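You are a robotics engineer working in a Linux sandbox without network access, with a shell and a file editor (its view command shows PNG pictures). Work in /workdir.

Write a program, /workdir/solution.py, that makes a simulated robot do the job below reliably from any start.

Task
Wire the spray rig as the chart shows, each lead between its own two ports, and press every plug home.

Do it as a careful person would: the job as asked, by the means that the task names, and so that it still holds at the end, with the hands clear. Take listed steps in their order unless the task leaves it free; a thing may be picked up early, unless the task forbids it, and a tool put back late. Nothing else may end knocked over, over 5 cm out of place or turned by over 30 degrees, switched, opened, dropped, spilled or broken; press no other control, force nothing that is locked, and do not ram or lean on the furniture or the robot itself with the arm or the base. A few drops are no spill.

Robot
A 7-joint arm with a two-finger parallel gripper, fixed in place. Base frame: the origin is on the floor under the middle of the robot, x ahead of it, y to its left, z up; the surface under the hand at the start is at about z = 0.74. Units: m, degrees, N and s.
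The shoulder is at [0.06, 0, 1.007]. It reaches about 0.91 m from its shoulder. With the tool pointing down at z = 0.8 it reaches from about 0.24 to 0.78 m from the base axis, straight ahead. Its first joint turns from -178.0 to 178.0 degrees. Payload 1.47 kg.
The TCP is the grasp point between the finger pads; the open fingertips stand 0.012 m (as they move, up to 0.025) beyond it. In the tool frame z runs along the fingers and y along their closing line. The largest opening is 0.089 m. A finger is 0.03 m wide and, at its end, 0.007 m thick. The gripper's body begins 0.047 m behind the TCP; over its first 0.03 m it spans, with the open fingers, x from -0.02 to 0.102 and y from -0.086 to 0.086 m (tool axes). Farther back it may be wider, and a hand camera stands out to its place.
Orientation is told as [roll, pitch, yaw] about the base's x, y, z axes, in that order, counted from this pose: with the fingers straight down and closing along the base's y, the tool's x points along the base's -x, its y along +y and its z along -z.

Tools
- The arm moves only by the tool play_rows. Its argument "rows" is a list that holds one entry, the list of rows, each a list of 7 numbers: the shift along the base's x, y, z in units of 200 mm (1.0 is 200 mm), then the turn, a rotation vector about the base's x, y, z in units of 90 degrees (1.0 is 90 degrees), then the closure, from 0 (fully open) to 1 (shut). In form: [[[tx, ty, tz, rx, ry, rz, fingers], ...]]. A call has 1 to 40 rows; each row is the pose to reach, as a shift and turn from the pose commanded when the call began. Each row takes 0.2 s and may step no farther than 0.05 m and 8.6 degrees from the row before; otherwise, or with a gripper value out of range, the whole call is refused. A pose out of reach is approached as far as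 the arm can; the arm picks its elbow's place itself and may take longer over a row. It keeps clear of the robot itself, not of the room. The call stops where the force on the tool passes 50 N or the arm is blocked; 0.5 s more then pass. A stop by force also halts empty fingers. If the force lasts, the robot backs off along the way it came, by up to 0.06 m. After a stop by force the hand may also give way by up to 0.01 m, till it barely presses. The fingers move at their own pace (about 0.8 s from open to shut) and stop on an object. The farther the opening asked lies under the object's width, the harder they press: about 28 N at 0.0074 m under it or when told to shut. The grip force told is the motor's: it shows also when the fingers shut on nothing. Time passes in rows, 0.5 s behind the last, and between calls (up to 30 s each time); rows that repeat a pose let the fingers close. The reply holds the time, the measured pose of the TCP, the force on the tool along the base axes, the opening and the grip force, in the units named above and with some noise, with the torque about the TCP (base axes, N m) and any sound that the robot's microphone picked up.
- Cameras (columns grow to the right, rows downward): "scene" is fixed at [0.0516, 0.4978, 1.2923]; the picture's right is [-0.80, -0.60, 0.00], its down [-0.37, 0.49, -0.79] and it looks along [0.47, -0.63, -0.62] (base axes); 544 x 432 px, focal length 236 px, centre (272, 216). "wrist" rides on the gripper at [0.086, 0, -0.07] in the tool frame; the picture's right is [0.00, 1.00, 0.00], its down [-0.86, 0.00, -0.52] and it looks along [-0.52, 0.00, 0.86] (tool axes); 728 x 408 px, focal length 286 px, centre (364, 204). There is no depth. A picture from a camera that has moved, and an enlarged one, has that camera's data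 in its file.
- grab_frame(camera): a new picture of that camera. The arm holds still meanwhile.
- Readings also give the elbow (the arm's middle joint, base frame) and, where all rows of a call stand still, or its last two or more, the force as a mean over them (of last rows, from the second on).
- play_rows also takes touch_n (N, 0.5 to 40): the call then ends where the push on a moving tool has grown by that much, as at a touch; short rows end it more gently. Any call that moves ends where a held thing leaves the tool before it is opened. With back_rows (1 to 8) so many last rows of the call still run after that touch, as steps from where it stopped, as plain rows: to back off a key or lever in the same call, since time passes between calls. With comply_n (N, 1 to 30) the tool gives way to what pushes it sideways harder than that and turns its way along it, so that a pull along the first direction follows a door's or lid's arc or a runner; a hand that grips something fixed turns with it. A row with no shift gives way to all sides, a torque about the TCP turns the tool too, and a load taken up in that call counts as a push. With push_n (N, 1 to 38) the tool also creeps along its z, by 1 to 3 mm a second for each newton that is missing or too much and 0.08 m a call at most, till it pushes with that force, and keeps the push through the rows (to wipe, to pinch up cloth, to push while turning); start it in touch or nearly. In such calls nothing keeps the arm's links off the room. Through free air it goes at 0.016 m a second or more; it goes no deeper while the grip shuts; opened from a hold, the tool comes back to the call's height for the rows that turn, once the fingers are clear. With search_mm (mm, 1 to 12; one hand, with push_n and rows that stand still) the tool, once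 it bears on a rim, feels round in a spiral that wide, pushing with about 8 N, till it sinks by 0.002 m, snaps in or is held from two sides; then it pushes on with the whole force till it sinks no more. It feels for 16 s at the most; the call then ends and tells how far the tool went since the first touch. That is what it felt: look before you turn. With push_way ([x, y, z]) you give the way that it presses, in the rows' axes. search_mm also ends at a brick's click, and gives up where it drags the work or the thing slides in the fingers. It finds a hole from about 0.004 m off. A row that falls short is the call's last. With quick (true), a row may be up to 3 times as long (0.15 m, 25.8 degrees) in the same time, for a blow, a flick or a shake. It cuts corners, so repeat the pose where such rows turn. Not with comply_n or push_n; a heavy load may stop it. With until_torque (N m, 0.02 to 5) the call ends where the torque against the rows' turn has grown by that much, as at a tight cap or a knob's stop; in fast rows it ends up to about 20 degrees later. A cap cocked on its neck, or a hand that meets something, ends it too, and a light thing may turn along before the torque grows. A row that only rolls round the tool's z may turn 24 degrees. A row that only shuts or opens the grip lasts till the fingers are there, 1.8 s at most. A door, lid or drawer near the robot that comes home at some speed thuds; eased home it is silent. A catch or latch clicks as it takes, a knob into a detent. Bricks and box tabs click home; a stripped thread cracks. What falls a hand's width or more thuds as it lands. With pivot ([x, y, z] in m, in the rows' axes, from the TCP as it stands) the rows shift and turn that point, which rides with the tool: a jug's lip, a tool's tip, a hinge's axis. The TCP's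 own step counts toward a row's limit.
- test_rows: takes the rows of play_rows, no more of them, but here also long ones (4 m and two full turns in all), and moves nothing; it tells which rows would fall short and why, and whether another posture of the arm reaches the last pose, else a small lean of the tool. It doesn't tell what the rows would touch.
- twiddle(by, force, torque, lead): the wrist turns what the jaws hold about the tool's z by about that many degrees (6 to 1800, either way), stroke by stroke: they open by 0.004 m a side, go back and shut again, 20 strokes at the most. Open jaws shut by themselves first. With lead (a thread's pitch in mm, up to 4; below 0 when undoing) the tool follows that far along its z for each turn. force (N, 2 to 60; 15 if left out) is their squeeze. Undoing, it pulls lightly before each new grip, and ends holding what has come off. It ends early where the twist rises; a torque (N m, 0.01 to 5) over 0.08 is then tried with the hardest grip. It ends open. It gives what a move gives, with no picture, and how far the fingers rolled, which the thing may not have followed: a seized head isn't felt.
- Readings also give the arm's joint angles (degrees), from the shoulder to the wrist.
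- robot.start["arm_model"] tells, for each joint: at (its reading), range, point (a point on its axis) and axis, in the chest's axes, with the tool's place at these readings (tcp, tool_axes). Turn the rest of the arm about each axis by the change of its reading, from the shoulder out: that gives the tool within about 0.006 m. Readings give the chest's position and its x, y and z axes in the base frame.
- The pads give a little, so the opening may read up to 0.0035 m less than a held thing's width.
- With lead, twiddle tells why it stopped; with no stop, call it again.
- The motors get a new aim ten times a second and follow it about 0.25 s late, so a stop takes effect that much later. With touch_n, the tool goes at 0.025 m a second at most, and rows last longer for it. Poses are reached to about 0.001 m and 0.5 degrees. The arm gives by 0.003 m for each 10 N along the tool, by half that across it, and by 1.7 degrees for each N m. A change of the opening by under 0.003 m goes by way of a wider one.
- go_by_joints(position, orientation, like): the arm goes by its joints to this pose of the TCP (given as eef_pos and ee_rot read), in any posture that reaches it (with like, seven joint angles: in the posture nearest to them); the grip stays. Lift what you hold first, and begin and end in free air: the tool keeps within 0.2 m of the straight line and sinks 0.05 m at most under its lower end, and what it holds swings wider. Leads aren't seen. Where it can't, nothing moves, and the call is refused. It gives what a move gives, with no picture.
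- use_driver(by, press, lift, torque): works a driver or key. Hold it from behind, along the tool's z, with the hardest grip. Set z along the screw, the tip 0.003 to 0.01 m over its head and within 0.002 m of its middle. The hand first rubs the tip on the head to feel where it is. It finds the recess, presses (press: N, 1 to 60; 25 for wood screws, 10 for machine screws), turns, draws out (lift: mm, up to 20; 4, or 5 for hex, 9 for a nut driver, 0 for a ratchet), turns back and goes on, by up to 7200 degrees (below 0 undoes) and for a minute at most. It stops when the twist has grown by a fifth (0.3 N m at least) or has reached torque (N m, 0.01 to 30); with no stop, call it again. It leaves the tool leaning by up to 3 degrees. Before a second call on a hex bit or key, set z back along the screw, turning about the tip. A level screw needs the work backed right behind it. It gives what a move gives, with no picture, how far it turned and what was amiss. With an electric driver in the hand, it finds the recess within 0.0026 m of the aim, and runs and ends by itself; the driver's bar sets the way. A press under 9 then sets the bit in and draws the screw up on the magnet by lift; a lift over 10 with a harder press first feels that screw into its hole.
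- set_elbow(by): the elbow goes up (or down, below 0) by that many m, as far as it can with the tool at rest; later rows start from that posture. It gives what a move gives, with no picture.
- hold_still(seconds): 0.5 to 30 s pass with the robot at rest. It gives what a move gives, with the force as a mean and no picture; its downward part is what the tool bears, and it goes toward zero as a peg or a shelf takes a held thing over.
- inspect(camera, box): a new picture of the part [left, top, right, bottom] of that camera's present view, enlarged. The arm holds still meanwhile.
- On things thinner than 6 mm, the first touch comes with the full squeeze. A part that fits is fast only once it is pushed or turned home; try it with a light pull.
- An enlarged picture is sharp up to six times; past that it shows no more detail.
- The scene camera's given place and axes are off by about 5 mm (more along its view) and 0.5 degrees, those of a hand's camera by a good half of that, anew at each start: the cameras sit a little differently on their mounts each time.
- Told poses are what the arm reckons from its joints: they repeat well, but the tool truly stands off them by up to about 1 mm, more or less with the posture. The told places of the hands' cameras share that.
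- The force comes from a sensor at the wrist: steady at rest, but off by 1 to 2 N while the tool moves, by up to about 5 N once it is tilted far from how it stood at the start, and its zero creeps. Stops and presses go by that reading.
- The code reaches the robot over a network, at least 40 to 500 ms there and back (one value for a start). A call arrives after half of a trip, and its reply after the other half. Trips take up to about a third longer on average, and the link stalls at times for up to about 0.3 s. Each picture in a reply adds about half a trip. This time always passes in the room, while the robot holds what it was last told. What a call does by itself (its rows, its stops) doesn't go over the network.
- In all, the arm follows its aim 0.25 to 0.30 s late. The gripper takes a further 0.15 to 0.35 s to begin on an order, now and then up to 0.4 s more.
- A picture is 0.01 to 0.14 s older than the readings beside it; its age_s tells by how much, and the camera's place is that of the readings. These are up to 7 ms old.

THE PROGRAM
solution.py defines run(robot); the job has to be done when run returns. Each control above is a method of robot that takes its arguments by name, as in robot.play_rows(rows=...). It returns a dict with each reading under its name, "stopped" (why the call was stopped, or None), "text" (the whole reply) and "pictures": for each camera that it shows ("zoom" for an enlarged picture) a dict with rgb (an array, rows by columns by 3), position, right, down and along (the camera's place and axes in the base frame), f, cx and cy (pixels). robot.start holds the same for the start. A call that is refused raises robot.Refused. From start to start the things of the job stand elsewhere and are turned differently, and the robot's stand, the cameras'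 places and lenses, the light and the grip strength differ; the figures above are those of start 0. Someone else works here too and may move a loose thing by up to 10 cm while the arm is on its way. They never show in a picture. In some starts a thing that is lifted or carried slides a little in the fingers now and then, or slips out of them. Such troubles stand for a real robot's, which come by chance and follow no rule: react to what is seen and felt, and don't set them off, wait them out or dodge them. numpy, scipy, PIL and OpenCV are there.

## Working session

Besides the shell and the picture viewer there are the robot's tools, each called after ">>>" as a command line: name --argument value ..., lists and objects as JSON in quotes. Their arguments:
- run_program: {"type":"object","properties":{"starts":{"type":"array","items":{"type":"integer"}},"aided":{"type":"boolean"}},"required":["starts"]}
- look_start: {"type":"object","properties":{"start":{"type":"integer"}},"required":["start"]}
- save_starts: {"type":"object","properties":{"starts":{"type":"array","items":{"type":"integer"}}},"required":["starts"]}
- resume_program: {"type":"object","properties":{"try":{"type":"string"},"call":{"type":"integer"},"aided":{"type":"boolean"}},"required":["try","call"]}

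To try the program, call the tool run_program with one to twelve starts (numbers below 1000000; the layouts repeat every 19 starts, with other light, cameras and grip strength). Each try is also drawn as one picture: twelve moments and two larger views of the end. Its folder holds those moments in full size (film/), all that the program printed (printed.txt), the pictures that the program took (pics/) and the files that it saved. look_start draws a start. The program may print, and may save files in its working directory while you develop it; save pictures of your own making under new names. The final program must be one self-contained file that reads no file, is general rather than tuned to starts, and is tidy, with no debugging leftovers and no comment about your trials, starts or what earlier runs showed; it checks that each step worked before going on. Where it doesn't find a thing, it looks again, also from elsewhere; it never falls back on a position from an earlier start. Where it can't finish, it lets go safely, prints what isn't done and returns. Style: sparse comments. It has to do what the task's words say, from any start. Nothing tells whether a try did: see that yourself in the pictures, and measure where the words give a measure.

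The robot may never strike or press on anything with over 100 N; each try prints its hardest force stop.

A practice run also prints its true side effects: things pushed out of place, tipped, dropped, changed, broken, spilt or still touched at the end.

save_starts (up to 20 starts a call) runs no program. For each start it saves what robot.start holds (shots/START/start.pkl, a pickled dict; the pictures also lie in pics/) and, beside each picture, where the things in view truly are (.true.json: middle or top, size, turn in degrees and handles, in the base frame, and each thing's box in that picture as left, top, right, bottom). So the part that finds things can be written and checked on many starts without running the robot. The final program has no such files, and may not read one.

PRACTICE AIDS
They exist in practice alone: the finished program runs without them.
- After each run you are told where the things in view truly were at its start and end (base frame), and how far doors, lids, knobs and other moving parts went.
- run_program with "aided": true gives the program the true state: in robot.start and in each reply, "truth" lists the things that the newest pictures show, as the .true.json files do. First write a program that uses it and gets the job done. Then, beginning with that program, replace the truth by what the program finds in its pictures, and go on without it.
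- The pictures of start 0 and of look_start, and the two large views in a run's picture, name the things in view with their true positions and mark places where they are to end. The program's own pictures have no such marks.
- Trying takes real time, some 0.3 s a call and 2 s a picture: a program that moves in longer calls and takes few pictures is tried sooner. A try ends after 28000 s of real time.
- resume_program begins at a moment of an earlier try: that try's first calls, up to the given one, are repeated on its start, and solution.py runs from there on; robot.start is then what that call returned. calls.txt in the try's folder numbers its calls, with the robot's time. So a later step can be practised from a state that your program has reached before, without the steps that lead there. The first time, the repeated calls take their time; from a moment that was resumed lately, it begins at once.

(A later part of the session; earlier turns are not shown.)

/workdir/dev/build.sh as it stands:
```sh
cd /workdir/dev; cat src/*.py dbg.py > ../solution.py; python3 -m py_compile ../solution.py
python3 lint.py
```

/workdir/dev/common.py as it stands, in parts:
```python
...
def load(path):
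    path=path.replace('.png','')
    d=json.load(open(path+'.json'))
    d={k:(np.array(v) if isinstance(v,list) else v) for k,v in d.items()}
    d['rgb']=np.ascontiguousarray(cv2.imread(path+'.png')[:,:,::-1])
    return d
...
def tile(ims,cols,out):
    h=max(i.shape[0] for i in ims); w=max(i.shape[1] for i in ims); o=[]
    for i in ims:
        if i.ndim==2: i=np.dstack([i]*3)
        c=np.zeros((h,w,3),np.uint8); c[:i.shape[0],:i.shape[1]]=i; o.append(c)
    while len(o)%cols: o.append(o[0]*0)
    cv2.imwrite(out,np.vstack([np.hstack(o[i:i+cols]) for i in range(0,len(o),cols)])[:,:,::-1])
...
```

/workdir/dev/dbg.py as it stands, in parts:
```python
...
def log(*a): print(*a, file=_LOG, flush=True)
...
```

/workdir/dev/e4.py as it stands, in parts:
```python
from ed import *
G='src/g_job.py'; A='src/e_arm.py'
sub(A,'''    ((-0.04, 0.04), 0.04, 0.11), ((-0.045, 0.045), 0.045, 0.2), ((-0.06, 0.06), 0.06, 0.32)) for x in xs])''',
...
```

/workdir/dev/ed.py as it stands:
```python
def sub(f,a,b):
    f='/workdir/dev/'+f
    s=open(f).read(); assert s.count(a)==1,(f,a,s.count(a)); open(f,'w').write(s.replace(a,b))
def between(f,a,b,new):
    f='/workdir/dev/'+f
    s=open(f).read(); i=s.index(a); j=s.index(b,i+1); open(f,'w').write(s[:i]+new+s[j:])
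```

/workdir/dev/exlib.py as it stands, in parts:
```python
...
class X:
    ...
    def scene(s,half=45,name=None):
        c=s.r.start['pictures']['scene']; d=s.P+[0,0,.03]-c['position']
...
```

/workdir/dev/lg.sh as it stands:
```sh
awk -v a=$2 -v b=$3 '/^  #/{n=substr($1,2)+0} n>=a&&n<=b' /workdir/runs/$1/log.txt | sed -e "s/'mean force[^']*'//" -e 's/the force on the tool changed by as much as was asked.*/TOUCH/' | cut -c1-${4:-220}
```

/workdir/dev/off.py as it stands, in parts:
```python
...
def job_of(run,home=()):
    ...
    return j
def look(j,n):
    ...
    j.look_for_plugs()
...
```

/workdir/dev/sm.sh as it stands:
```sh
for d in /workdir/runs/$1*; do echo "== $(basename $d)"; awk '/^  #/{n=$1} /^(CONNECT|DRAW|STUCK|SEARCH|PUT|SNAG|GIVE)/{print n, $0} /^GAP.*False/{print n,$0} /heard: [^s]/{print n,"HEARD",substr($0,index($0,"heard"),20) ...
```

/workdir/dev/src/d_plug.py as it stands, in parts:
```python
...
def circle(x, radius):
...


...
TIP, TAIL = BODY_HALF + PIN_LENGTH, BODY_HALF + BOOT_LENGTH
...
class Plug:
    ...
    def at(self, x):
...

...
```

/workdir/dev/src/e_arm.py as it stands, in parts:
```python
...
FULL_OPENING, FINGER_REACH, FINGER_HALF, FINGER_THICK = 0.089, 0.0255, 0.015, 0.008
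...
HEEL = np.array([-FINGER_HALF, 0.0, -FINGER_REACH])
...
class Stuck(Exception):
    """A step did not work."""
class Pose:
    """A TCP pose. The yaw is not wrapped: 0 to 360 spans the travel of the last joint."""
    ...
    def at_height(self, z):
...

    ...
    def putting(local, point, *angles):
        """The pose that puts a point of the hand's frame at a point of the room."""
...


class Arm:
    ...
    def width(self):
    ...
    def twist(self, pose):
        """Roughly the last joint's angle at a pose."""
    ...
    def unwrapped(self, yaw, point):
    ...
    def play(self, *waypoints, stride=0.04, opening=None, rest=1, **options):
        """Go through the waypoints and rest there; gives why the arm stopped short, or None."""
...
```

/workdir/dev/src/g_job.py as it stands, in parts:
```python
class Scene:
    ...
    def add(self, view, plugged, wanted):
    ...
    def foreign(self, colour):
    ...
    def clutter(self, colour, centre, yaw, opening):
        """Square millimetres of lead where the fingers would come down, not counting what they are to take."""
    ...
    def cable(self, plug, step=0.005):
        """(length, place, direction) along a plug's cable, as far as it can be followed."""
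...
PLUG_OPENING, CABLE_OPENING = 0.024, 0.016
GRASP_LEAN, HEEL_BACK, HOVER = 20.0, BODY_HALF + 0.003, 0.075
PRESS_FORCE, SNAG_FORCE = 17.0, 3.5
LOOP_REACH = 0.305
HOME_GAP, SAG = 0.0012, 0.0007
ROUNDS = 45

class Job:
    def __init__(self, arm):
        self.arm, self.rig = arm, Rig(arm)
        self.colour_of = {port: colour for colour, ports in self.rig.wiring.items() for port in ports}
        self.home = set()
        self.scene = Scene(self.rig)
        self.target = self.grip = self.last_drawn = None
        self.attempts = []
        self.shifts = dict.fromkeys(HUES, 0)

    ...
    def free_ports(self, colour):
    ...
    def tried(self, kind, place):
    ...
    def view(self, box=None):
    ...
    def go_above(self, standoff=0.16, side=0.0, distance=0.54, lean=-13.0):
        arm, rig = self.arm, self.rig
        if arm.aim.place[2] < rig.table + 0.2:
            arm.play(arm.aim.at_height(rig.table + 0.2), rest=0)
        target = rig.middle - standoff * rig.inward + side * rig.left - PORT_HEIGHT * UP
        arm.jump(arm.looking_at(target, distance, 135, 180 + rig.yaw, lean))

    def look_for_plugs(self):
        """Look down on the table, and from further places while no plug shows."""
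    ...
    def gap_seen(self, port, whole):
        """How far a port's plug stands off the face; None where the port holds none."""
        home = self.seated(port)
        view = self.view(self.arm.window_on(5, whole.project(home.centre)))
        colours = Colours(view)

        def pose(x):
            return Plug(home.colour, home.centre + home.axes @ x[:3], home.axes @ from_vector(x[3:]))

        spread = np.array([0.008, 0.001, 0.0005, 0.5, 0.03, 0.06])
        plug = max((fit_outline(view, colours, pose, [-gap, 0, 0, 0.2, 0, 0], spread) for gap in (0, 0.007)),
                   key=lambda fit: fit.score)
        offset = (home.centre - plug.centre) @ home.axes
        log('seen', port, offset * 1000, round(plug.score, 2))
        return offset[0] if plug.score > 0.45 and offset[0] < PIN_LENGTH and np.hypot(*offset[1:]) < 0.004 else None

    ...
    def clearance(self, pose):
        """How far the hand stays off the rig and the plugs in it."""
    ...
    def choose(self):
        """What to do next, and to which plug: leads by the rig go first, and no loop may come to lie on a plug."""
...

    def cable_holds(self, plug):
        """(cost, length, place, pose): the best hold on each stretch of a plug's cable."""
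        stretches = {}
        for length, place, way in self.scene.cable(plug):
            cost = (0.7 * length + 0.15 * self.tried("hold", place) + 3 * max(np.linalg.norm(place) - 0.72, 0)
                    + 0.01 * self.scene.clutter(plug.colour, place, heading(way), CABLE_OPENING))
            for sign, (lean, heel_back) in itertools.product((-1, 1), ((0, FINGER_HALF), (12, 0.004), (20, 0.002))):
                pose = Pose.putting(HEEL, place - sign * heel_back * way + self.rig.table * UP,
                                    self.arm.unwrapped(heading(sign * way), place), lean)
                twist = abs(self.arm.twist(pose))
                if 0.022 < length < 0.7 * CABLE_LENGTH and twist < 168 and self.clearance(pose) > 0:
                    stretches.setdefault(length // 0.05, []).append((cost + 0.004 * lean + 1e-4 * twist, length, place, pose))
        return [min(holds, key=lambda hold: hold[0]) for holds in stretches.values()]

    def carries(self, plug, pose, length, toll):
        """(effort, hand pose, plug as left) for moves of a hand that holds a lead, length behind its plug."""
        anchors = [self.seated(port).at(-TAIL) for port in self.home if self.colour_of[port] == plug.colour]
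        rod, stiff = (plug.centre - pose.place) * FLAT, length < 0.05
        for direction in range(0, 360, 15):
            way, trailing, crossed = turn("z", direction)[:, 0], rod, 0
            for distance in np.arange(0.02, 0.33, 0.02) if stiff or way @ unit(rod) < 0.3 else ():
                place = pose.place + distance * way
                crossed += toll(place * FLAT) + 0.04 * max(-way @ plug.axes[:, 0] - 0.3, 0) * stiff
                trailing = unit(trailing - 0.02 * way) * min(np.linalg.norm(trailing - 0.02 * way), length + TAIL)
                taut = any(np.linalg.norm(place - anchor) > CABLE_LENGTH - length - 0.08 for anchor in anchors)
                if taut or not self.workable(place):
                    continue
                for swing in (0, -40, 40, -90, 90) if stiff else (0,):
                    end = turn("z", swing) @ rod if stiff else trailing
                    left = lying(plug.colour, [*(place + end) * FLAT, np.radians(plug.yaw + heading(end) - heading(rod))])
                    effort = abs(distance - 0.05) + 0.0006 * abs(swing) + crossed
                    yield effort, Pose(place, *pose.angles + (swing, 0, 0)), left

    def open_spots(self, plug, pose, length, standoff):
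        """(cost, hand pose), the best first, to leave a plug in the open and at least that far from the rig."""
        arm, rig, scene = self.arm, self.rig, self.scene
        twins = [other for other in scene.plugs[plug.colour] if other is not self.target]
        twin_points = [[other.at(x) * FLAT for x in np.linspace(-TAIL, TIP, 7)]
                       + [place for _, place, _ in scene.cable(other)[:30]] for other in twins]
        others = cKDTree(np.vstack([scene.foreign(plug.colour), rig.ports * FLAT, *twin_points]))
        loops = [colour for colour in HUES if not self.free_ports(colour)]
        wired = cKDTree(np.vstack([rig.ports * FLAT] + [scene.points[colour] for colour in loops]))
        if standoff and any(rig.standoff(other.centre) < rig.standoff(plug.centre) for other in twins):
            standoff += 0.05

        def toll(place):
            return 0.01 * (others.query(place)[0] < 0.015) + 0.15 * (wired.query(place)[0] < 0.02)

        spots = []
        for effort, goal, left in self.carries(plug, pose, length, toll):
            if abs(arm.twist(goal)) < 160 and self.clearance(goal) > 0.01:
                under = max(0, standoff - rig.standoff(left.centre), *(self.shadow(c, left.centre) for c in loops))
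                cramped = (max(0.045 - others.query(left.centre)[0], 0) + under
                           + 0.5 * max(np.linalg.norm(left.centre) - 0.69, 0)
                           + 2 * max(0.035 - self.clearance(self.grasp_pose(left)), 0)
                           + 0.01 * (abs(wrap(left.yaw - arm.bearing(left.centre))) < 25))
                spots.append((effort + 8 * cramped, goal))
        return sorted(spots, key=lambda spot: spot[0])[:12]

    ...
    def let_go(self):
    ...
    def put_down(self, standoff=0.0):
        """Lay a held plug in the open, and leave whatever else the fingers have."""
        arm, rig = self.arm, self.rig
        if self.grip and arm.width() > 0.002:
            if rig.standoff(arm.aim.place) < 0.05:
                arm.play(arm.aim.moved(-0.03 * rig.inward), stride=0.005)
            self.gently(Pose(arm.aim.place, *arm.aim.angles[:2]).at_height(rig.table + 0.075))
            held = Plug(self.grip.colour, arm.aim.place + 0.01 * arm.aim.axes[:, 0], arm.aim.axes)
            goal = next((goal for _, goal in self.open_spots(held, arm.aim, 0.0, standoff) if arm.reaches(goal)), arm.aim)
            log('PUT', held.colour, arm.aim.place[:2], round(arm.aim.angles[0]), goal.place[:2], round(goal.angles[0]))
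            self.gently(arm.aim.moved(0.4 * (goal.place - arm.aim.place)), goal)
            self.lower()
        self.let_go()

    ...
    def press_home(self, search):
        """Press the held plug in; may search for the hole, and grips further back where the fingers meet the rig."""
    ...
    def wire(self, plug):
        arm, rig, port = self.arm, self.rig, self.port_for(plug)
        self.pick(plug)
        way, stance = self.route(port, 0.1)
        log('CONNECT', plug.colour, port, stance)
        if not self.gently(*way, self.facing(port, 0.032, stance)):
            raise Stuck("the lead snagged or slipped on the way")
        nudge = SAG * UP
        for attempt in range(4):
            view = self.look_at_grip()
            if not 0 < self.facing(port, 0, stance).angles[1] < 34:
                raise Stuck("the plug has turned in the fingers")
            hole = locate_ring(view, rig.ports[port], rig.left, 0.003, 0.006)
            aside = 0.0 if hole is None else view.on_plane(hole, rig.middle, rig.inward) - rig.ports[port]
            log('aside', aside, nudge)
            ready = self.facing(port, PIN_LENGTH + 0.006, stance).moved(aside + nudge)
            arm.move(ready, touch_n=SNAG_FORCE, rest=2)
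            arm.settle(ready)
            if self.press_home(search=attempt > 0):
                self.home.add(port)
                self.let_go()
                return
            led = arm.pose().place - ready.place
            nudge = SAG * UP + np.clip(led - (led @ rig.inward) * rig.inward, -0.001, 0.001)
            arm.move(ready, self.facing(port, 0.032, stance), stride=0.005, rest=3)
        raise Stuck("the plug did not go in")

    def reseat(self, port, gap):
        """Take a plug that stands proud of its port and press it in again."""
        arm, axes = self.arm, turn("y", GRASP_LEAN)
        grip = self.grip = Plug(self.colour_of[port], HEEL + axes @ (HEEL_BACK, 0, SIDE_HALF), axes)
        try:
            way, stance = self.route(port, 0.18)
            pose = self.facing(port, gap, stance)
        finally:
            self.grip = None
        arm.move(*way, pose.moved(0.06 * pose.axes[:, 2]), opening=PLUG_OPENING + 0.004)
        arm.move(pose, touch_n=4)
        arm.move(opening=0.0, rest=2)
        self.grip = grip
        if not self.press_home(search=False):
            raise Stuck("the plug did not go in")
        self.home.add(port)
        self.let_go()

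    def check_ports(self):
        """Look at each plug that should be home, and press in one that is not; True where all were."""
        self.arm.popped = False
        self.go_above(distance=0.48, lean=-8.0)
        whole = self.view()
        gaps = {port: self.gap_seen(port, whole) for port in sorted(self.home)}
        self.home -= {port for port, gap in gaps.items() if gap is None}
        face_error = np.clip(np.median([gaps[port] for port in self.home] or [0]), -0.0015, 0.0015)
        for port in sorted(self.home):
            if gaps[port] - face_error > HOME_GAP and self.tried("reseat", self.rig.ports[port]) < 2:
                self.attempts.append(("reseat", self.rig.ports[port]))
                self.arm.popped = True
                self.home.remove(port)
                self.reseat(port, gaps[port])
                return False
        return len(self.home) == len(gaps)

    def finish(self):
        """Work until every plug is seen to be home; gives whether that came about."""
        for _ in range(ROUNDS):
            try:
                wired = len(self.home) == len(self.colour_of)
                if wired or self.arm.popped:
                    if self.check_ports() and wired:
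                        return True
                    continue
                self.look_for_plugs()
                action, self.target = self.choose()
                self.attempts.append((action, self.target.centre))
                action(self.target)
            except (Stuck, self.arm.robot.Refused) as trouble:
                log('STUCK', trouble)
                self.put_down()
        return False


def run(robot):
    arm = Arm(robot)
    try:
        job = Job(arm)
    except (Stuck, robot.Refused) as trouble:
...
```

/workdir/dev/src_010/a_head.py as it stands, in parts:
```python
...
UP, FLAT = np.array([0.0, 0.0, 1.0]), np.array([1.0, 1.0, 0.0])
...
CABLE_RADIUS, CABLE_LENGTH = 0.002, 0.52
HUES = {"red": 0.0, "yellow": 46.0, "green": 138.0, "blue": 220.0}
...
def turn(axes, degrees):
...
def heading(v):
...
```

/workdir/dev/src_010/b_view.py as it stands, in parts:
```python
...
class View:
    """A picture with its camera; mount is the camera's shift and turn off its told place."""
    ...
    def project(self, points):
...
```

>>> run_program --starts '[1011,1012,1013,1014,1015,1016,1022]'

```text
start 1011: the program ran to its end; ended at 732 s after 286 calls; force stops 0; side effects: none; picture: runs/015_start1011/film.png
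truly, at the start (base frame, m): red lead middle [0.552, 0.073, 0.743]; red plug middle [0.547, -0.07, 0.747], turned -90.0 degrees; red plug middle [0.594, -0.06, 0.747], turned -95.0 degrees; blue lead middle [0.434, -0.23, 0.743]; blue plug middle [0.4, -0.092, 0.747], turned -166.0 degrees; blue plug middle [0.448, -0.088, 0.747], turned -169.0 degrees; yellow lead middle [0.541, 0.199, 0.743]; yellow plug middle [0.488, 0.067, 0.747], turned -38.0 degrees; yellow plug middle [0.535, 0.057, 0.747], turned 114.0 degrees; green lead middle [0.631, -0.313, 0.743]; green plug middle [0.591, -0.183, 0.747], turned 118.0 degrees; green plug middle [0.637, -0.167, 0.747], turned 92.0 degrees
truly, at the end (base frame, m): red lead middle [0.543, 0.059, 0.753]; red plug middle [0.666, -0.076, 0.772], turned -174.0 degrees; red plug middle [0.666, 0.21, 0.772], turned 57.0 degrees; blue lead middle [0.541, -0.038, 0.754]; blue plug middle [0.666, 0.09, 0.772], turned -27.0 degrees; blue plug middle [0.666, -0.124, 0.772], turned 21.0 degrees; yellow lead middle [0.556, -0.121, 0.755]; yellow plug middle [0.666, -0.29, 0.772], turned 47.0 degrees; yellow plug middle [0.666, -0.028, 0.772], turned -79.0 degrees; green lead middle [0.539, -0.283, 0.752]; green plug middle [0.666, -0.172, 0.772], turned -62.0 degrees; green plug middle [0.666, -0.41, 0.772], turned -73.0 degrees; wiring chart middle [0.867, -0.113, 0.918], turned -91.0 degrees
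All plugs are home.

start 1012: the program ran to its end; ended at 580 s after 262 calls; force stops 0; side effects: none; picture: runs/015_start1012/film.png
truly, at the start (base frame, m): red lead middle [0.58, 0.019, 0.743]; red plug middle [0.536, -0.117, 0.747], turned -26.0 degrees; red plug middle [0.584, -0.124, 0.747], turned -36.0 degrees; blue lead middle [0.47, -0.349, 0.743]; blue plug middle [0.438, -0.21, 0.747], turned -167.0 degrees; blue plug middle [0.486, -0.207, 0.747], turned -170.0 degrees; yellow lead middle [0.419, 0.101, 0.743]; yellow plug middle [0.481, -0.027, 0.747], turned 9.0 degrees; yellow plug middle [0.52, 0.001, 0.747], turned 55.0 degrees; green lead middle [0.589, -0.336, 0.743]; green plug middle [0.562, -0.196, 0.747], turned -42.0 degrees; green plug middle [0.61, -0.195, 0.747], turned -20.0 degrees
truly, at the end (base frame, m): red lead middle [0.592, 0.035, 0.758]; red plug middle [0.666, -0.126, 0.772], turned -26.0 degrees; red plug middle [0.666, 0.16, 0.772], turned 11.0 degrees; blue lead middle [0.535, -0.071, 0.753]; blue plug middle [0.666, 0.04, 0.772], turned -133.0 degrees; blue plug middle [0.666, -0.174, 0.772], turned 96.0 degrees; yellow lead middle [0.542, -0.208, 0.755]; yellow plug middle [0.666, -0.34, 0.772], turned 89.0 degrees; yellow plug middle [0.666, -0.078, 0.772], turned -40.0 degrees; green lead middle [0.596, -0.364, 0.761]; green plug middle [0.666, -0.222, 0.772], turned 119.0 degrees; green plug middle [0.666, -0.46, 0.772], turned -155.0 degrees; wiring chart middle [0.874, -0.152, 0.918], turned -91.0 degrees
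All plugs are home.

start 1013: the program ran to its end; ended at 810 s after 390 calls; force stops 0; side effects: none; picture: runs/015_start1013/film.png
truly, at the start (base frame, m): red lead middle [0.58, 0.057, 0.743]; red plug middle [0.606, -0.087, 0.747], turned -171.0 degrees; red plug middle [0.647, -0.065, 0.747], turned -151.0 degrees; blue lead middle [0.508, -0.294, 0.743]; blue plug middle [0.486, -0.153, 0.747], turned -171.0 degrees; blue plug middle [0.534, -0.154, 0.747], turned -174.0 degrees; yellow lead middle [0.527, 0.132, 0.743]; yellow plug middle [0.462, 0.006, 0.747], turned -88.0 degrees; yellow plug middle [0.508, -0.009, 0.748], turned -108.0 degrees; green lead middle [0.651, -0.33, 0.743]; green plug middle [0.606, -0.205, 0.747], turned 134.0 degrees; green plug middle [0.648, -0.183, 0.747], turned 98.0 degrees
truly, at the end (base frame, m): red lead middle [0.577, 0.005, 0.757]; red plug middle [0.666, 0.16, 0.772], turned -98.0 degrees; red plug middle [0.666, -0.126, 0.772], turned 99.0 degrees; blue lead middle [0.538, -0.075, 0.752]; blue plug middle [0.666, 0.04, 0.772], turned 85.0 degrees; blue plug middle [0.666, -0.174, 0.772], turned -35.0 degrees; yellow lead middle [0.574, -0.154, 0.759]; yellow plug middle [0.666, -0.34, 0.772], turned 89.0 degrees; yellow plug middle [0.666, -0.078, 0.772], turned 9.0 degrees; green lead middle [0.542, -0.33, 0.752]; green plug middle [0.666, -0.222, 0.772], turned 123.0 degrees; green plug middle [0.666, -0.46, 0.772], turned 1.0 degrees; wiring chart middle [0.875, -0.132, 0.918], turned -92.0 degrees
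All plugs are home.

start 1014: the program ran to its end; ended at 656 s after 303 calls; force stops 0; side effects: none; picture: runs/015_start1014/film.png
truly, at the start (base frame, m): red lead middle [0.625, 0.125, 0.744]; red plug middle [0.635, 0.013, 0.751], turned -8.0 degrees; red plug middle [0.7, 0.021, 0.753], turned -163.0 degrees; blue lead middle [0.521, -0.337, 0.743]; blue plug middle [0.471, -0.203, 0.747], turned 146.0 degrees; blue plug middle [0.518, -0.196, 0.747], turned 128.0 degrees; yellow lead middle [0.604, 0.017, 0.743]; yellow plug middle [0.56, -0.111, 0.747], turned 44.0 degrees; yellow plug middle [0.605, -0.129, 0.747], turned 32.0 degrees; green lead middle [0.582, -0.338, 0.744]; green plug middle [0.616, -0.198, 0.747], turned 73.0 degrees; green plug middle [0.657, -0.219, 0.747], turned -158.0 degrees
truly, at the end (base frame, m): red lead middle [0.565, 0.052, 0.753]; red plug middle [0.666, -0.076, 0.772], turned 71.0 degrees; red plug middle [0.666, 0.21, 0.772], turned -62.0 degrees; blue lead middle [0.535, -0.02, 0.754]; blue plug middle [0.666, 0.09, 0.772], turned 75.0 degrees; blue plug middle [0.666, -0.124, 0.772], turned 85.0 degrees; yellow lead middle [0.544, -0.165, 0.752]; yellow plug middle [0.666, -0.29, 0.772], turned 89.0 degrees; yellow plug middle [0.666, -0.028, 0.772], turned 147.0 degrees; green lead middle [0.539, -0.294, 0.752]; green plug middle [0.666, -0.172, 0.772], turned 90.0 degrees; green plug middle [0.666, -0.41, 0.772], turned 62.0 degrees; wiring chart middle [0.869, -0.155, 0.918], turned -91.0 degrees
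All plugs are home.

start 1015: the program ran to its end; ended at 707 s after 301 calls; force stops 0; side effects: none; picture: runs/015_start1015/film.png
truly, at the start (base frame, m): red lead middle [0.571, 0.025, 0.743]; red plug middle [0.51, -0.106, 0.747], turned 63.0 degrees; red plug middle [0.557, -0.113, 0.747], turned 74.0 degrees; blue lead middle [0.492, -0.433, 0.744]; blue plug middle [0.463, -0.293, 0.747], turned -96.0 degrees; blue plug middle [0.511, -0.293, 0.747], turned -109.0 degrees; yellow lead middle [0.447, 0.118, 0.743]; yellow plug middle [0.488, -0.019, 0.747], turned 0.0 degrees; yellow plug middle [0.531, 0.003, 0.747], turned -179.0 degrees; green lead middle [0.556, -0.401, 0.744]; green plug middle [0.554, -0.268, 0.747], turned -40.0 degrees; green plug middle [0.601, -0.258, 0.747], turned 86.0 degrees
truly, at the end (base frame, m): red lead middle [0.62, 0.094, 0.76]; red plug middle [0.666, -0.076, 0.772], turned -54.0 degrees; red plug middle [0.666, 0.21, 0.772], turned 62.0 degrees; blue lead middle [0.562, -0.073, 0.755]; blue plug middle [0.666, 0.09, 0.772], turned -85.0 degrees; blue plug middle [0.666, -0.124, 0.772], turned 109.0 degrees; yellow lead middle [0.547, -0.146, 0.755]; yellow plug middle [0.666, -0.29, 0.772], turned 91.0 degrees; yellow plug middle [0.666, -0.028, 0.772], turned -94.0 degrees; green lead middle [0.544, -0.264, 0.753]; green plug middle [0.666, -0.172, 0.772], turned -30.0 degrees; green plug middle [0.666, -0.41, 0.772], turned -64.0 degrees; wiring chart middle [0.876, -0.015, 0.918], turned -89.0 degrees
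All plugs are home.

start 1016: the program ran to its end; ended at 762 s after 348 calls; force stops 0; side effects: none; picture: runs/015_start1016/film.png
truly, at the start (base frame, m): red lead middle [0.566, 0.033, 0.743]; red plug middle [0.563, -0.114, 0.747], turned 99.0 degrees; red plug middle [0.608, -0.097, 0.747], turned 112.0 degrees; blue lead middle [0.392, -0.367, 0.743]; blue plug middle [0.449, -0.236, 0.747], turned 157.0 degrees; blue plug middle [0.489, -0.262, 0.747], turned 154.0 degrees; yellow lead middle [0.479, 0.152, 0.743]; yellow plug middle [0.477, 0.009, 0.747], turned -18.0 degrees; yellow plug middle [0.524, 0.016, 0.747], turned 28.0 degrees; green lead middle [0.597, -0.305, 0.743]; green plug middle [0.618, -0.164, 0.747], turned -62.0 degrees; green plug middle [0.664, -0.179, 0.747], turned -40.0 degrees
truly, at the end (base frame, m): red lead middle [0.547, -0.028, 0.753]; red plug middle [0.666, -0.176, 0.772], turned 67.0 degrees; red plug middle [0.666, 0.11, 0.772], turned -39.0 degrees; blue lead middle [0.535, -0.12, 0.753]; blue plug middle [0.666, -0.01, 0.772], turned -162.0 degrees; blue plug middle [0.666, -0.224, 0.772], turned 150.0 degrees; yellow lead middle [0.542, -0.26, 0.755]; yellow plug middle [0.666, -0.39, 0.772], turned 90.0 degrees; yellow plug middle [0.666, -0.128, 0.772], turned 52.0 degrees; green lead middle [0.538, -0.389, 0.753]; green plug middle [0.665, -0.272, 0.772], turned -171.0 degrees; green plug middle [0.665, -0.51, 0.772], turned -95.0 degrees; wiring chart middle [0.883, -0.262, 0.918], turned -91.0 degrees
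All plugs are home.

start 1022: the program ran to its end; ended at 730 s after 341 calls; force stops 0; side effects: none; picture: runs/015_start1022/film.png
truly, at the start (base frame, m): red lead middle [0.657, 0.009, 0.743]; red plug middle [0.624, -0.11, 0.747], turned 7.0 degrees; red plug middle [0.66, -0.138, 0.747], turned 120.0 degrees; blue lead middle [0.557, -0.329, 0.743]; blue plug middle [0.481, -0.208, 0.747], turned -148.0 degrees; blue plug middle [0.526, -0.189, 0.747], turned -150.0 degrees; yellow lead middle [0.53, 0.05, 0.743]; yellow plug middle [0.509, -0.091, 0.747], turned -25.0 degrees; yellow plug middle [0.557, -0.09, 0.747], turned 20.0 degrees; green lead middle [0.646, -0.447, 0.743]; green plug middle [0.609, -0.319, 0.747], turned -86.0 degrees; green plug middle [0.654, -0.302, 0.747], turned -59.0 degrees
truly, at the end (base frame, m): red lead middle [0.548, 0.002, 0.752]; red plug middle [0.666, -0.126, 0.772], turned -142.0 degrees; red plug middle [0.666, 0.16, 0.772], turned -142.0 degrees; blue lead middle [0.536, -0.073, 0.753]; blue plug middle [0.666, 0.04, 0.772], turned -23.0 degrees; blue plug middle [0.666, -0.174, 0.772], turned 15.0 degrees; yellow lead middle [0.542, -0.208, 0.754]; yellow plug middle [0.666, -0.34, 0.772], turned 90.0 degrees; yellow plug middle [0.666, -0.078, 0.772], turned 174.0 degrees; green lead middle [0.538, -0.329, 0.752]; green plug middle [0.666, -0.222, 0.772], turned -153.0 degrees; green plug middle [0.666, -0.46, 0.772], turned 68.0 degrees; wiring chart middle [0.87, -0.111, 0.918], turned -90.0 degrees
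All plugs are home.
```

```bash
cd /workdir/dev; cat > ev.sh <<'EOF'
for d in /workdir/runs/$1*; do printf "%s d%s p%s: " $(basename $d) $(grep -c ^DRAW $d/log.txt) $(grep -c ^PUT $d/log.txt); awk '/^  #/{n=$1} /^(STUCK|SEARCH|SNAG|GIVE)/{print n, $0} /^GAP.*False/{print n,$0} /heard: [^s]/{print n,substr($0,index($0,"heard"),20)} /REFUSED/{print substr($0,1,90)}' $d/log.txt | cut -c1-110 | tr '\n' ';'; echo; done
EOF
sh ev.sh 015; grep -E "^(seen|GAP|CONNECT)" ../runs/015_start1016/log.txt | tr '\n' ';'; echo; for d in ../runs/015*; do grep -h "^grip" $d/log.txt | tr -d '[]' | awk -v d=$d '{m=sqrt($2*$2+$3*$3+$4*$4); if(m>2.5||$6<0.6) print d, $0}'; done
```

```text
015_start1011 d2 p1: 
015_start1012 d0 p2: 
015_start1013 d4 p1: #26 STUCK the green lead cannot be taken hold of;#51 STUCK the green lead cannot be taken hold of;#61 STUCK the green lead cannot be taken hold of;#65 STUCK the green lead cannot be taken hold of;#75 STUCK the green lead cannot be taken hold of;#79 STUCK the green lead cannot be taken hold of;#89 STUCK the green lead cannot be taken hold of;#93 STUCK the green lead cannot be taken hold of;#216 STUCK the green lead cannot be taken hold of;
015_start1014 d2 p2: 
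015_start1015 d1 p3: 
015_start1016 d2 p2: #291 GAP 0.0033 False;#291 STUCK the plug did not go in;#292 heard: pop'];
015_start1022 d3 p2: #20 STUCK the red lead cannot be taken hold of;#48 STUCK the red lead cannot be taken hold of;#52 STUCK the red lead cannot be taken hold of;
CONNECT red 0 (1, 0);GAP -0.0002 True;CONNECT red 3 (1, 0);GAP 0.0002 True;CONNECT green 7 (0, -15);GAP 0.002 True;CONNECT green 5 (0, 0);GAP 0.0009 True;CONNECT blue 4 (0, 0);GAP 0.0004 True;CONNECT blue 1 (0, 0);GAP -0.0005 True;CONNECT yellow 2 (1, 0);GAP -0.0 True;CONNECT yellow 6 (1, -30);GAP 0.0019 True;seen 0 [2.2768 2.1541 0.4219] 0.89;seen 1 [2.4015 0.9025 0.18  ] 0.88;seen 2 [2.405  0.3681 0.0108] 0.88;seen 3 [2.6017 0.1866 0.04  ] 0.89;seen 4 [2.4207 0.4042 0.0227] 0.9;seen 5 [2.6649 0.5572 0.1405] 0.88;seen 6 [ 2.637  -0.3167  0.0095] 0.88;seen 7 [ 2.8241  0.5236 -0.0279] 0.88;GAP 0.0033 False;seen 0 [2.1689 1.9578 0.3959] 0.89;seen 1 [2.3134 0.7975 0.1284] 0.88;seen 2 [ 2.3141  0.2277 -0.0123] 0.88;seen 3 [ 2.3616 -0.0987 -0.0383] 0.89;seen 4 [2.391  0.2242 0.0289] 0.9;seen 5 [2.5792 0.4197 0.0991] 0.88;seen 6 [ 2.4608 -0.4613  0.0409] 0.89;CONNECT green 7 (0, -15);GAP 0.0016 True;seen 0 [2.2475 2.0512 0.3863] 0.89;seen 1 [2.267  0.8721 0.1533] 0.89;seen 2 [2.3463 0.4239 0.0326] 0.87;seen 3 [2.3891 0.2216 0.0241] 0.9;seen 4 [2.281 0.501 0.036] 0.9;seen 5 [2.5285 0.6993 0.1372] 0.88;seen 6 [ 2.3674 -0.2249 -0.0043] 0.88;seen 7 [ 2.4257  0.7693 -0.1066] 0.89;
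../runs/015_start1011 grip 12.3816 -0.5995  0.8059 10.9 0.72 0.5639528
../runs/015_start1014 grip 3.0068 0.1985 3.2371 15.4 0.8 0.659818
../runs/015_start1016 grip -2.5049 -1.1617 -0.6645 19.7 0.82 0.44180003
```

```bash
cd /workdir/dev; sh lg.sh 015_start1013 20 26 170 | grep -v -E "play|inspect"; sh sm.sh 015_start1013; sh sm.sh 015_start1022; cat > t12.py <<'EOF'
from off import *
import off; off.log=lambda *a:None
ims=[]
for run,n,c in (('015_start1013',20,'green'),('015_start1022',20,'red')):
    j=job_of(run); look(j,n); v=View(j.L['by'][n-(c=='red')],j.rig.mount); im=cv2.resize(v.rgb,None,fx=2,fy=2)
    for k,p in enumerate(j.scene.plugs[c]):
        tr=j.scene.cable(p); print(run,p.centre,len(tr),[(round(h[1],3),h[2][:2],h[3].angles[:2].round(),round(j.arm.twist(h[3]))) for h in j.cable_holds(p)])
        for l,pl,w in tr: cv2.circle(im,tuple((2*v.project(pl+.744*UP)).astype(int).tolist()),1+k,((255,255,255),(0,255,255))[k],1)
    ims.append(im[:300,400:1250])
tile(ims,2,'a.png')
EOF
python3 t12.py
```

```text
STEP [(-0.85, 'd', 'g', [0.648, -0.183], 117, 0.8), (-0.85, 'd', 'r', [0.647, -0.064], -71, 0.86), (-0.84, 'd', 'g', [0.605, -0.205], 117, 0.79), (0.76, 'w', 'r', [0.606,
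  #21 test_rows ['would fall short: row 7, 8, 9, 10, 11 (row 7: joint 7 at its end (1 is at the shoulder); short by 0.001 m and 3.0 degrees; another posture of the arm ']
  #22 test_rows ['would fall short: row 7, 8, 9, 10, 11 (row 7: joint 7 at its end (1 is at the shoulder); short by 0.004 m and 19.0 degrees; another posture of the arm']
  #23 test_rows ['would fall short: row 7, 8, 9, 10, 11 (row 7: joint 7 at its end (1 is at the shoulder); short by 0.001 m and 3.0 degrees; another posture of the arm ']
  #24 test_rows ['would fall short: row 7, 8, 9, 10, 11 (row 7: joint 7 at its end (1 is at the shoulder); short by 0.004 m and 19.0 degrees; another posture of the arm']
  #25 test_rows ['would fall short: row 7, 8 (row 7: joint 7 at its end (1 is at the shoulder); short by 0.001 m and 3.0 degrees; another posture of the arm reaches the']
  #26 test_rows ['would fall short: row 7, 8, 9, 10, 11 (row 7: joint 7 at its end (1 is at the shoulder); short by 0.004 m and 19.0 degrees; another posture of the arm']
STUCK the green lead cannot be taken hold of
== 015_start1013
#26 STUCK the green lead cannot be taken hold of;#31 DRAW red [ 0.6262 -0.0037] [294.  20.] [ 0.5696 -0.0224] 254;#51 STUCK the green lead cannot be taken hold of;#61 STUCK the green lead cannot be taken hold of;#65 STUCK the green lead cannot be taken hold of;#75 STUCK the green lead cannot be taken hold of;#79 STUCK the green lead cannot be taken hold of;#89 STUCK the green lead cannot be taken hold of;#93 STUCK the green lead cannot be taken hold of;#98 DRAW red [ 0.5781 -0.0224] [98.  0.] [ 0.5201 -0.0379] 58;#129 PUT yellow [0.465  0.0165] 253 [0.325  0.0165] 253;#140 DRAW yellow [0.5179 0.0355] [253.   0.] [0.4179 0.0355] 213;#174 red 0 (1, 0);#198 red 3 (1, 0);#216 STUCK the green lead cannot be taken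 hold of;#231 blue 4 (0, 0);#255 blue 1 (0, 0);#268 DRAW green [ 0.6425 -0.4345] [-22.  12.] [ 0.4929 -0.4779] -22;#300 green 7 (0, 0);#323 green 5 (0, 0);#347 yellow 2 (1, 0);#371 yellow 6 (1, -15);
== 015_start1022
#20 STUCK the red lead cannot be taken hold of;#29 DRAW green [ 0.6104 -0.4637] [80.  0.] [ 0.3333 -0.6238] 80;#48 STUCK the red lead cannot be taken hold of;#52 STUCK the red lead cannot be taken hold of;#57 DRAW red [0.6389 0.1149] [32. 12.] [0.6234 0.1178] 32;#77 DRAW red [0.6069 0.1075] [240.   0.] [0.375  0.1696] 240;#104 short 0.0023 0.0;#110 PUT yellow [ 0.5088 -0.0783] 271 [ 0.3156 -0.0265] 271;#132 PUT yellow [ 0.5387 -0.0735] 292 [ 0.3648 -0.1201] 292;#155 red 0 (1, 0);#179 red 3 (1, 0);#202 green 7 (0, 0);#226 green 5 (0, 0);#250 blue 4 (0, 0);#275 blue 1 (0, 0);#298 yellow 2 (1, 0);#322 yellow 6 (1, -15);
015_start1013 [ 0.648 -0.181  0.748] 102 [(np.float64(0.25), array([ 0.649, -0.434]), array([ 0., 12.]), 144), (np.float64(0.255), array([ 0.644, -0.433]), array([-16.,  12.]), 159)]
015_start1013 [ 0.606 -0.203  0.748] 102 [(np.float64(0.205), array([ 0.633, -0.425]), array([308.,  20.]), -164)]
015_start1022 [ 0.662 -0.137  0.748] 103 [(np.float64(0.26), array([0.643, 0.116]), array([26., 12.]), 166)]
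015_start1022 [ 0.626 -0.109  0.748] 103 [(np.float64(0.215), array([0.641, 0.115]), array([28., 12.]), 163)]
```

View /workdir/dev/a.png

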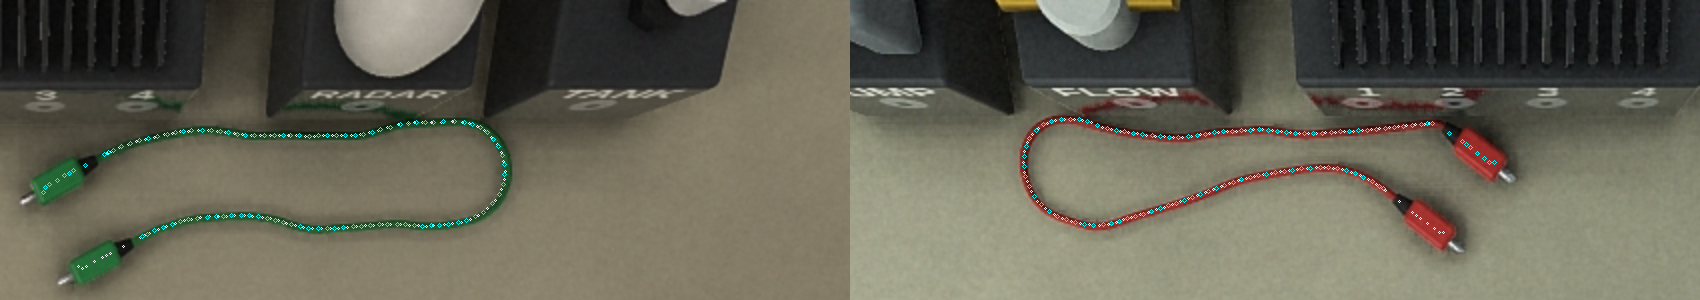

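```bash
cd /workdir/dev; cat > e5.py <<'EOF'
from ed import *
G='src/g_job.py'
between(G,'    def cable_holds(','    def carries(','''    def cable_holds(self, plug):
        """(cost, length, place, pose): the best holds on each stretch of a plug's cable."""
        arm, stretches = self.arm, {}
        for length, place, way in self.scene.cable(plug):
            if not 0.022 < length < 0.7 * CABLE_LENGTH:
                continue
            cost = (0.7 * length + 0.15 * self.tried("hold", place) + 3 * max(np.linalg.norm(place) - 0.72, 0)
                    + 0.01 * self.scene.clutter(plug.colour, place, heading(way), CABLE_OPENING))
            for flip, (lean, skew, from_heel) in itertools.product((0, 180), CABLE_GRIPS):
                pose = Pose.putting(HEEL + turn("y", lean)[:, 0] * from_heel, place + self.rig.table * UP,
                                    arm.unwrapped(heading(way) + flip + skew, place), lean)
                twist, room = abs(arm.twist(pose)), self.clearance(pose)
                if twist < 157 and room > -0.005:
                    awkward = 0.004 * lean + 0.001 * abs(skew) + 1e-4 * twist + 30 * max(-room, 0)
                    stretches.setdefault((length // 0.05, flip), []).append((cost + awkward, length, place, pose))
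        return [min(holds, key=lambda hold: hold[0]) for holds in stretches.values()]

''')
sub(G,'PRESS_FORCE, SNAG','''CABLE_GRIPS = ((0, 0, FINGER_HALF), (12, 0, 0.004), (18, 0, 0.003), (18, -20, 0.003), (18, 20, 0.003))
PRESS_FORCE, SNAG''')
sub(G,'if stiff else (0,):','if stiff else (0, -40, 40):')
sub(G,'''or [0]), -0.0015, 0.0015)''','''or [0]), -0.004, 0.004)''')
sub(G,'''        if not self.press_home(search=False):
            raise Stuck("the plug did not go in")
''','''        if not self.press_home(search=False) and proud > 2 * HOME_GAP:
            raise Stuck("the plug did not go in")
''')
sub(G,'def reseat(self, port, gap):','def reseat(self, port, gap, proud):')
sub(G,'self.reseat(port, gaps[port])','self.reseat(port, gaps[port], gaps[port] - face_error)')
sub(G,'np.hypot(*offset[1:]) < 0.004','np.hypot(*offset[1:]) < 0.005')
EOF
python3 e5.py; python3 t10.py; python3 t12.py | cut -c1-900; sh build.sh; python3 - <<'EOF'
from common import *
np.set_printoptions(precision=1,suppress=True,linewidth=200)
for d in sorted(glob.glob('../runs/01[0145]*')):
    L=pickle.load(open(d+'/log.pkl','rb')); P=L['ports']; f=.68 if P[0,0]<.7 else .73
    print(d[8:],((P[[0,7],0]-f)*1000),round((P[0,2]-.7722)*1000,1),round((P[0,1]-P[7,1]-.62)*1000,1),end=' | ')
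EOF
```

```text
010_start15 20 draw_free red [ 0.659 -0.137  0.747] -124 | DRAW red [0.636 0.114] [35. 12.] [0.389 0.185] 75
    3.4 0.5
010_start7 20 draw_free red [0.702 0.025 0.748] -116 | DRAW red [0.589 0.146] [136.   0.] [0.357 0.209] 136
    3.8 1.6
010_start7 38 draw_free green [ 0.657 -0.218  0.748] 67 | DRAW green [ 0.636 -0.267] [42. 18.] [ 0.587 -0.235] 82
    3.5 1.3
010_start7 57 draw_free green [ 0.636 -0.184  0.748] 62 | DRAW green [ 0.607 -0.252] [80.  0.] [ 0.549 -0.237] 80
    3.4 1.3
010_start7 236 draw_free green [ 0.638 -0.188  0.748] 67 | DRAW green [ 0.599 -0.267] [238.   0.] [ 0.552 -0.441] 238
    1.3 1.4
010_start9 20 draw_free green [ 0.665 -0.181  0.746] 71 | DRAW green [ 0.617 -0.322] [75.  0.] [ 0.447 -0.492] 75
    3.3 1.3
010_start9 211 shift green [ 0.533 -0.34   0.746] 51 | DRAW green [ 0.501 -0.377] [52.  0.] [ 0.531 -0.325] 52
    1.4 2.7
010_start9 165 draw_free green [ 0.534 -0.361  0.746] 62 | DRAW green [ 0.51  -0.403] [60.  0.] [ 0.568 -0.388] 60
    1.8 4.1
015_start1013 [ 0.648 -0.181  0.748] 102 [(np.float64(0.25), array([ 0.649, -0.434]), array([ 0., 12.]), 144), (np.float64(0.3), array([ 0.625, -0.394]), array([290.,  18.]), -145), (np.float64(0.3), array([ 0.625, -0.394]), array([70., 18.]), 75), (np.float64(0.345), array([ 0.625, -0.349]), array([74., 18.]), 74), (np.float64(0.335), array([ 0.625, -0.359]), array([295.,  18.]), -147), (np.float64(0.36), array([ 0.624, -0.334]), array([90.,  0.]), 59), (np.float64(0.36), array([ 0.624, -0.334]), array([270.,   0.]), -121)]
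015_start1013 [ 0.606 -0.203  0.748] 102 [(np.float64(0.025), array([ 0.626, -0.248]), array([308.,  18.]), -151), (np.float64(0.095), array([ 0.626, -0.316]), array([276.,  18.]), -125), (np.float64(0.085), array([ 0.629, -0.307]), array([55., 18.]), 97), (np.float64(0.11), array([ 0.624, -0.332]), array([269.,   0.]), -119), (np.float64(0.11), array([ 0.624, -0.332]), array([89.,  0.]), 61), (np.float64(0.175), array([ 0.625, -0.396]), array([293.,  18.]), -149), (np.float64(0.155), array([ 0.626, -0.377]), array([67., 18.]), 80), (np.float64(0.22), array([ 0.647, -0.434]), array([-6., 12.]), 150)]
015_start1022 [ 0.662 -0.137  0.748] 103 [(np.float64(0.25), array([0.653, 0.118]), array([340.,  18.]), -149), (np.float64(0.265), array([0.638, 0.113]), array([36., 18.]), 156), (np.float64(0.3), array([0.626, 0.08 ]), array([293.,  18.]), -105), (np.float64(0.305), array([0.626, 0.075]), array([301.,  18.]), -114), (np.float64(0.305), array([0.626, 0.075]), array([81., 18.]), 107)]
015_start1022 [ 0.626 -0.109  0.748] 103 [(np.float64(0.15), array([0.631, 0.054]), array([304.,  18.]), -119), (np.float64(0.16), array([0.629, 0.064]), array([306.,  18.]), -119), (np.float64(0.185), array([0.626, 0.089]), array([60., 18.]), 129), (np.float64(0.21), array([0.636, 0.112]), array([42., 18.]), 149)]
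unused globals ['_time']
once ['__getattr__']
010_start10 [-0.8 -1.3] -0.3 -0.6 | 010_start12 [0.8 0.6] 0.3 0.5 | 010_start15 [0.2 0.3] -0.0 -0.0 | 010_start3 [-0.  -0.3] -0.3 0.4 | 010_start4 [0.9 0.1] 1.1 -0.1 | 010_start7 [0.1 0.1] 0.5 0.2 | 010_start8 [2.2 1.5] 1.3 1.0 | 010_start9 [0.5 0.3] -1.5 -0.3 | 011_start0 [-0.   0.9] 1.1 1.0 | 011_start13 [-0.5  0.8] -0.0 -0.2 | 011_start14 [0.5 0.4] 0.5 0.0 | 011_start15 [0.2 0.2] 0.1 0.0 | 011_start16 [-0.4  0.2] 0.1 0.4 | 011_start17 [0.3 0.1] -0.4 -0.4 | 011_start18 [0.2 0.1] 0.2 0.6 | 011_start6 [0.5 0.2] 0.4 0.3 | 011_start7 [0.  0.2] 0.5 0.2 | 014_start1003 [-0.4 -0.2] 0.2 0.1 | 014_start1004 [0.2 0.8] 1.4 0.1 | 014_start1005 [0.5 0.4] -0.3 0.7 | 014_start1006 [-0.2  0.2] 0.3 -0.1 | 014_start1007 [-0.3  0. ] 0.1 0.3 | 014_start1008 [0.7 0.6] 0.3 0.1 | 014_start1009 [-0.3 -0. ] -0.0 -0.2 | 014_start1010 [ 1.2 -0.4] -0.4 0.5 | 015_start1011 [-1.  -0.5] -1.1 -0.3 | 015_start1012 [1.4 1.6] 0.8 1.1 | 015_start1013 [0.3 1. ] 0.4 0.3 | 015_start1014 [-0.4  0. ] -0.3 0.6 | 015_start1015 [0.3 0.5] 0.8 0.5 | 015_start1016 [-0.4  1. ] 1.9 -0.3 | 015_start1022 [-1.   0.4] 0.8 -0.6 | 
```

```bash
cd /workdir/dev; cat > e6.py <<'EOF'
from ed import *
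G='src/g_job.py'
sub(G,'''        if not self.press_home(search=False) and proud > 2 * HOME_GAP:''','''        if not self.press_home(search=False) and gap > 2 * HOME_GAP:''')
sub(G,'def reseat(self, port, gap, proud):','def reseat(self, port, gap):')
sub(G,'        self.home = set()\n','        self.home, self.in_doubt = set(), set()\n')
sub(G,'''        nudge = SAG * UP
        for attempt''','''        self.in_doubt.add(port)
        nudge = SAG * UP
        for attempt''')
sub(G,'''                self.home.add(port)
                self.let_go()
                return
''','''                self.home.add(port)
                self.in_doubt.remove(port)
                self.let_go()
                return
''')
sub(G,'''        twin_points = [[other.at(x) * FLAT for x in np.linspace(-TAIL, TIP, 7)]
                       + [place for _, place, _ in scene.cable(other)[:30]] for other in twins]
        others = cKDTree(np.vstack([scene.foreign(plug.colour), rig.ports * FLAT, *twin_points]))
        loops = [colour for colour in HUES if not self.free_ports(colour)]
        wired = cKDTree(np.vstack([rig.ports * FLAT] + [scene.points[colour] for colour in loops]))
''','''        strands = [[other.at(x) * FLAT for x in np.linspace(-TAIL, TIP, 7)]
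                   + [place for _, place, _ in scene.cable(other)[:30]] for other in twins]
        loops = [colour for colour in HUES if not self.free_ports(colour)]
        twin, others, wired = (cKDTree(np.vstack([rig.ports * FLAT, *parts])) for parts in (
            strands, strands + [scene.foreign(plug.colour)], [scene.points[colour] for colour in loops]))
''')
sub(G,'''            return 0.01 * (others.query(place)[0] < 0.015) + 0.15 * (wired.query(place)[0] < 0.02)
''','''            return sum(cost for tree, cost in ((others, 0.01), (twin, 0.04), (wired, 0.15))
                       if tree.query(place)[0] < 0.017)
''')
sub(G,'''        arm, rig = self.arm, self.rig
        if self.grip and arm.width() > 0.002:
''','''        arm, rig = self.arm, self.rig
        grip, self.grip = self.grip, None
        if grip and arm.opening == 0 and arm.width() > 0.002:
''')
sub(G,'held = Plug(self.grip.colour,','held = Plug(grip.colour,')
s=open(G).read(); s=s[:s.index('    def check_ports(')]+'''    def check_ports(self):
        """Look at each port that may hold a plug, and press in a plug that stands out further than the rest."""
        self.go_above(distance=0.48, lean=-8.0)
        whole = self.view()
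        gaps = {port: self.gap_seen(port, whole) for port in sorted(self.home | self.in_doubt)}
        self.home = {port for port, gap in gaps.items() if gap is not None}
        usual = np.clip(np.median([gaps[port] for port in self.home - self.in_doubt] or [0]), -0.004, 0.004)
        self.arm.popped, self.in_doubt = False, set()
        for port in sorted(self.home):
            gap = gaps[port] - usual
            if gap > HOME_GAP * (2 if self.tried(self.reseat, self.rig.ports[port]) else 1):
                self.attempts.append((self.reseat, self.rig.ports[port]))
                self.home.remove(port)
                self.in_doubt.add(port)
                self.reseat(port, gap)
                return

    def step(self):
        """Do the next thing; True once every plug has been seen to be home."""
        self.put_down()
        if len(self.home) == len(self.colour_of) or self.in_doubt or self.arm.popped:
            self.check_ports()
            return len(self.home) == len(self.colour_of) and not self.in_doubt
        self.look_for_plugs()
        action, self.target = self.choose()
        self.attempts.append((action, self.target.centre))
        action(self.target)
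        return False


def run(robot):
    troubles = (Stuck, robot.Refused, ValueError, IndexError, cv2.error)
    arm = Arm(robot)
    try:
        job = Job(arm)
    except troubles as trouble:
        print(f"Nothing is wired: {trouble}.")
        return
    _STATE['job'] = job
    for _ in range(ROUNDS):
        try:
            if job.step():
                print("All plugs are home.")
                return
        except troubles as trouble:
            log('STUCK', repr(trouble))
            print(f"Trying again: {trouble}.")
    job.put_down()
    arm.play(arm.aim.at_height(max(arm.aim.place[2], job.rig.table + 0.25)))
    missing = [f"{len(job.free_ports(colour))} {colour} plug(s)" for colour in HUES if job.free_ports(colour)]
    print("Not done:", ", ".join(missing) or "the last check of the plugs")
'''
open(G,'w').write(s)
sub(G,'ROUNDS = 45','ROUNDS = 60')
EOF
python3 e6.py; python3 t10.py | sed -n 5p; sh build.sh
```

```text
010_start7 38 draw_free green [ 0.657 -0.218  0.748] 67 | DRAW green [ 0.618 -0.309] [57.  0.] [ 0.548 -0.43 ] 57
unused globals ['_time']
once ['__getattr__']
```

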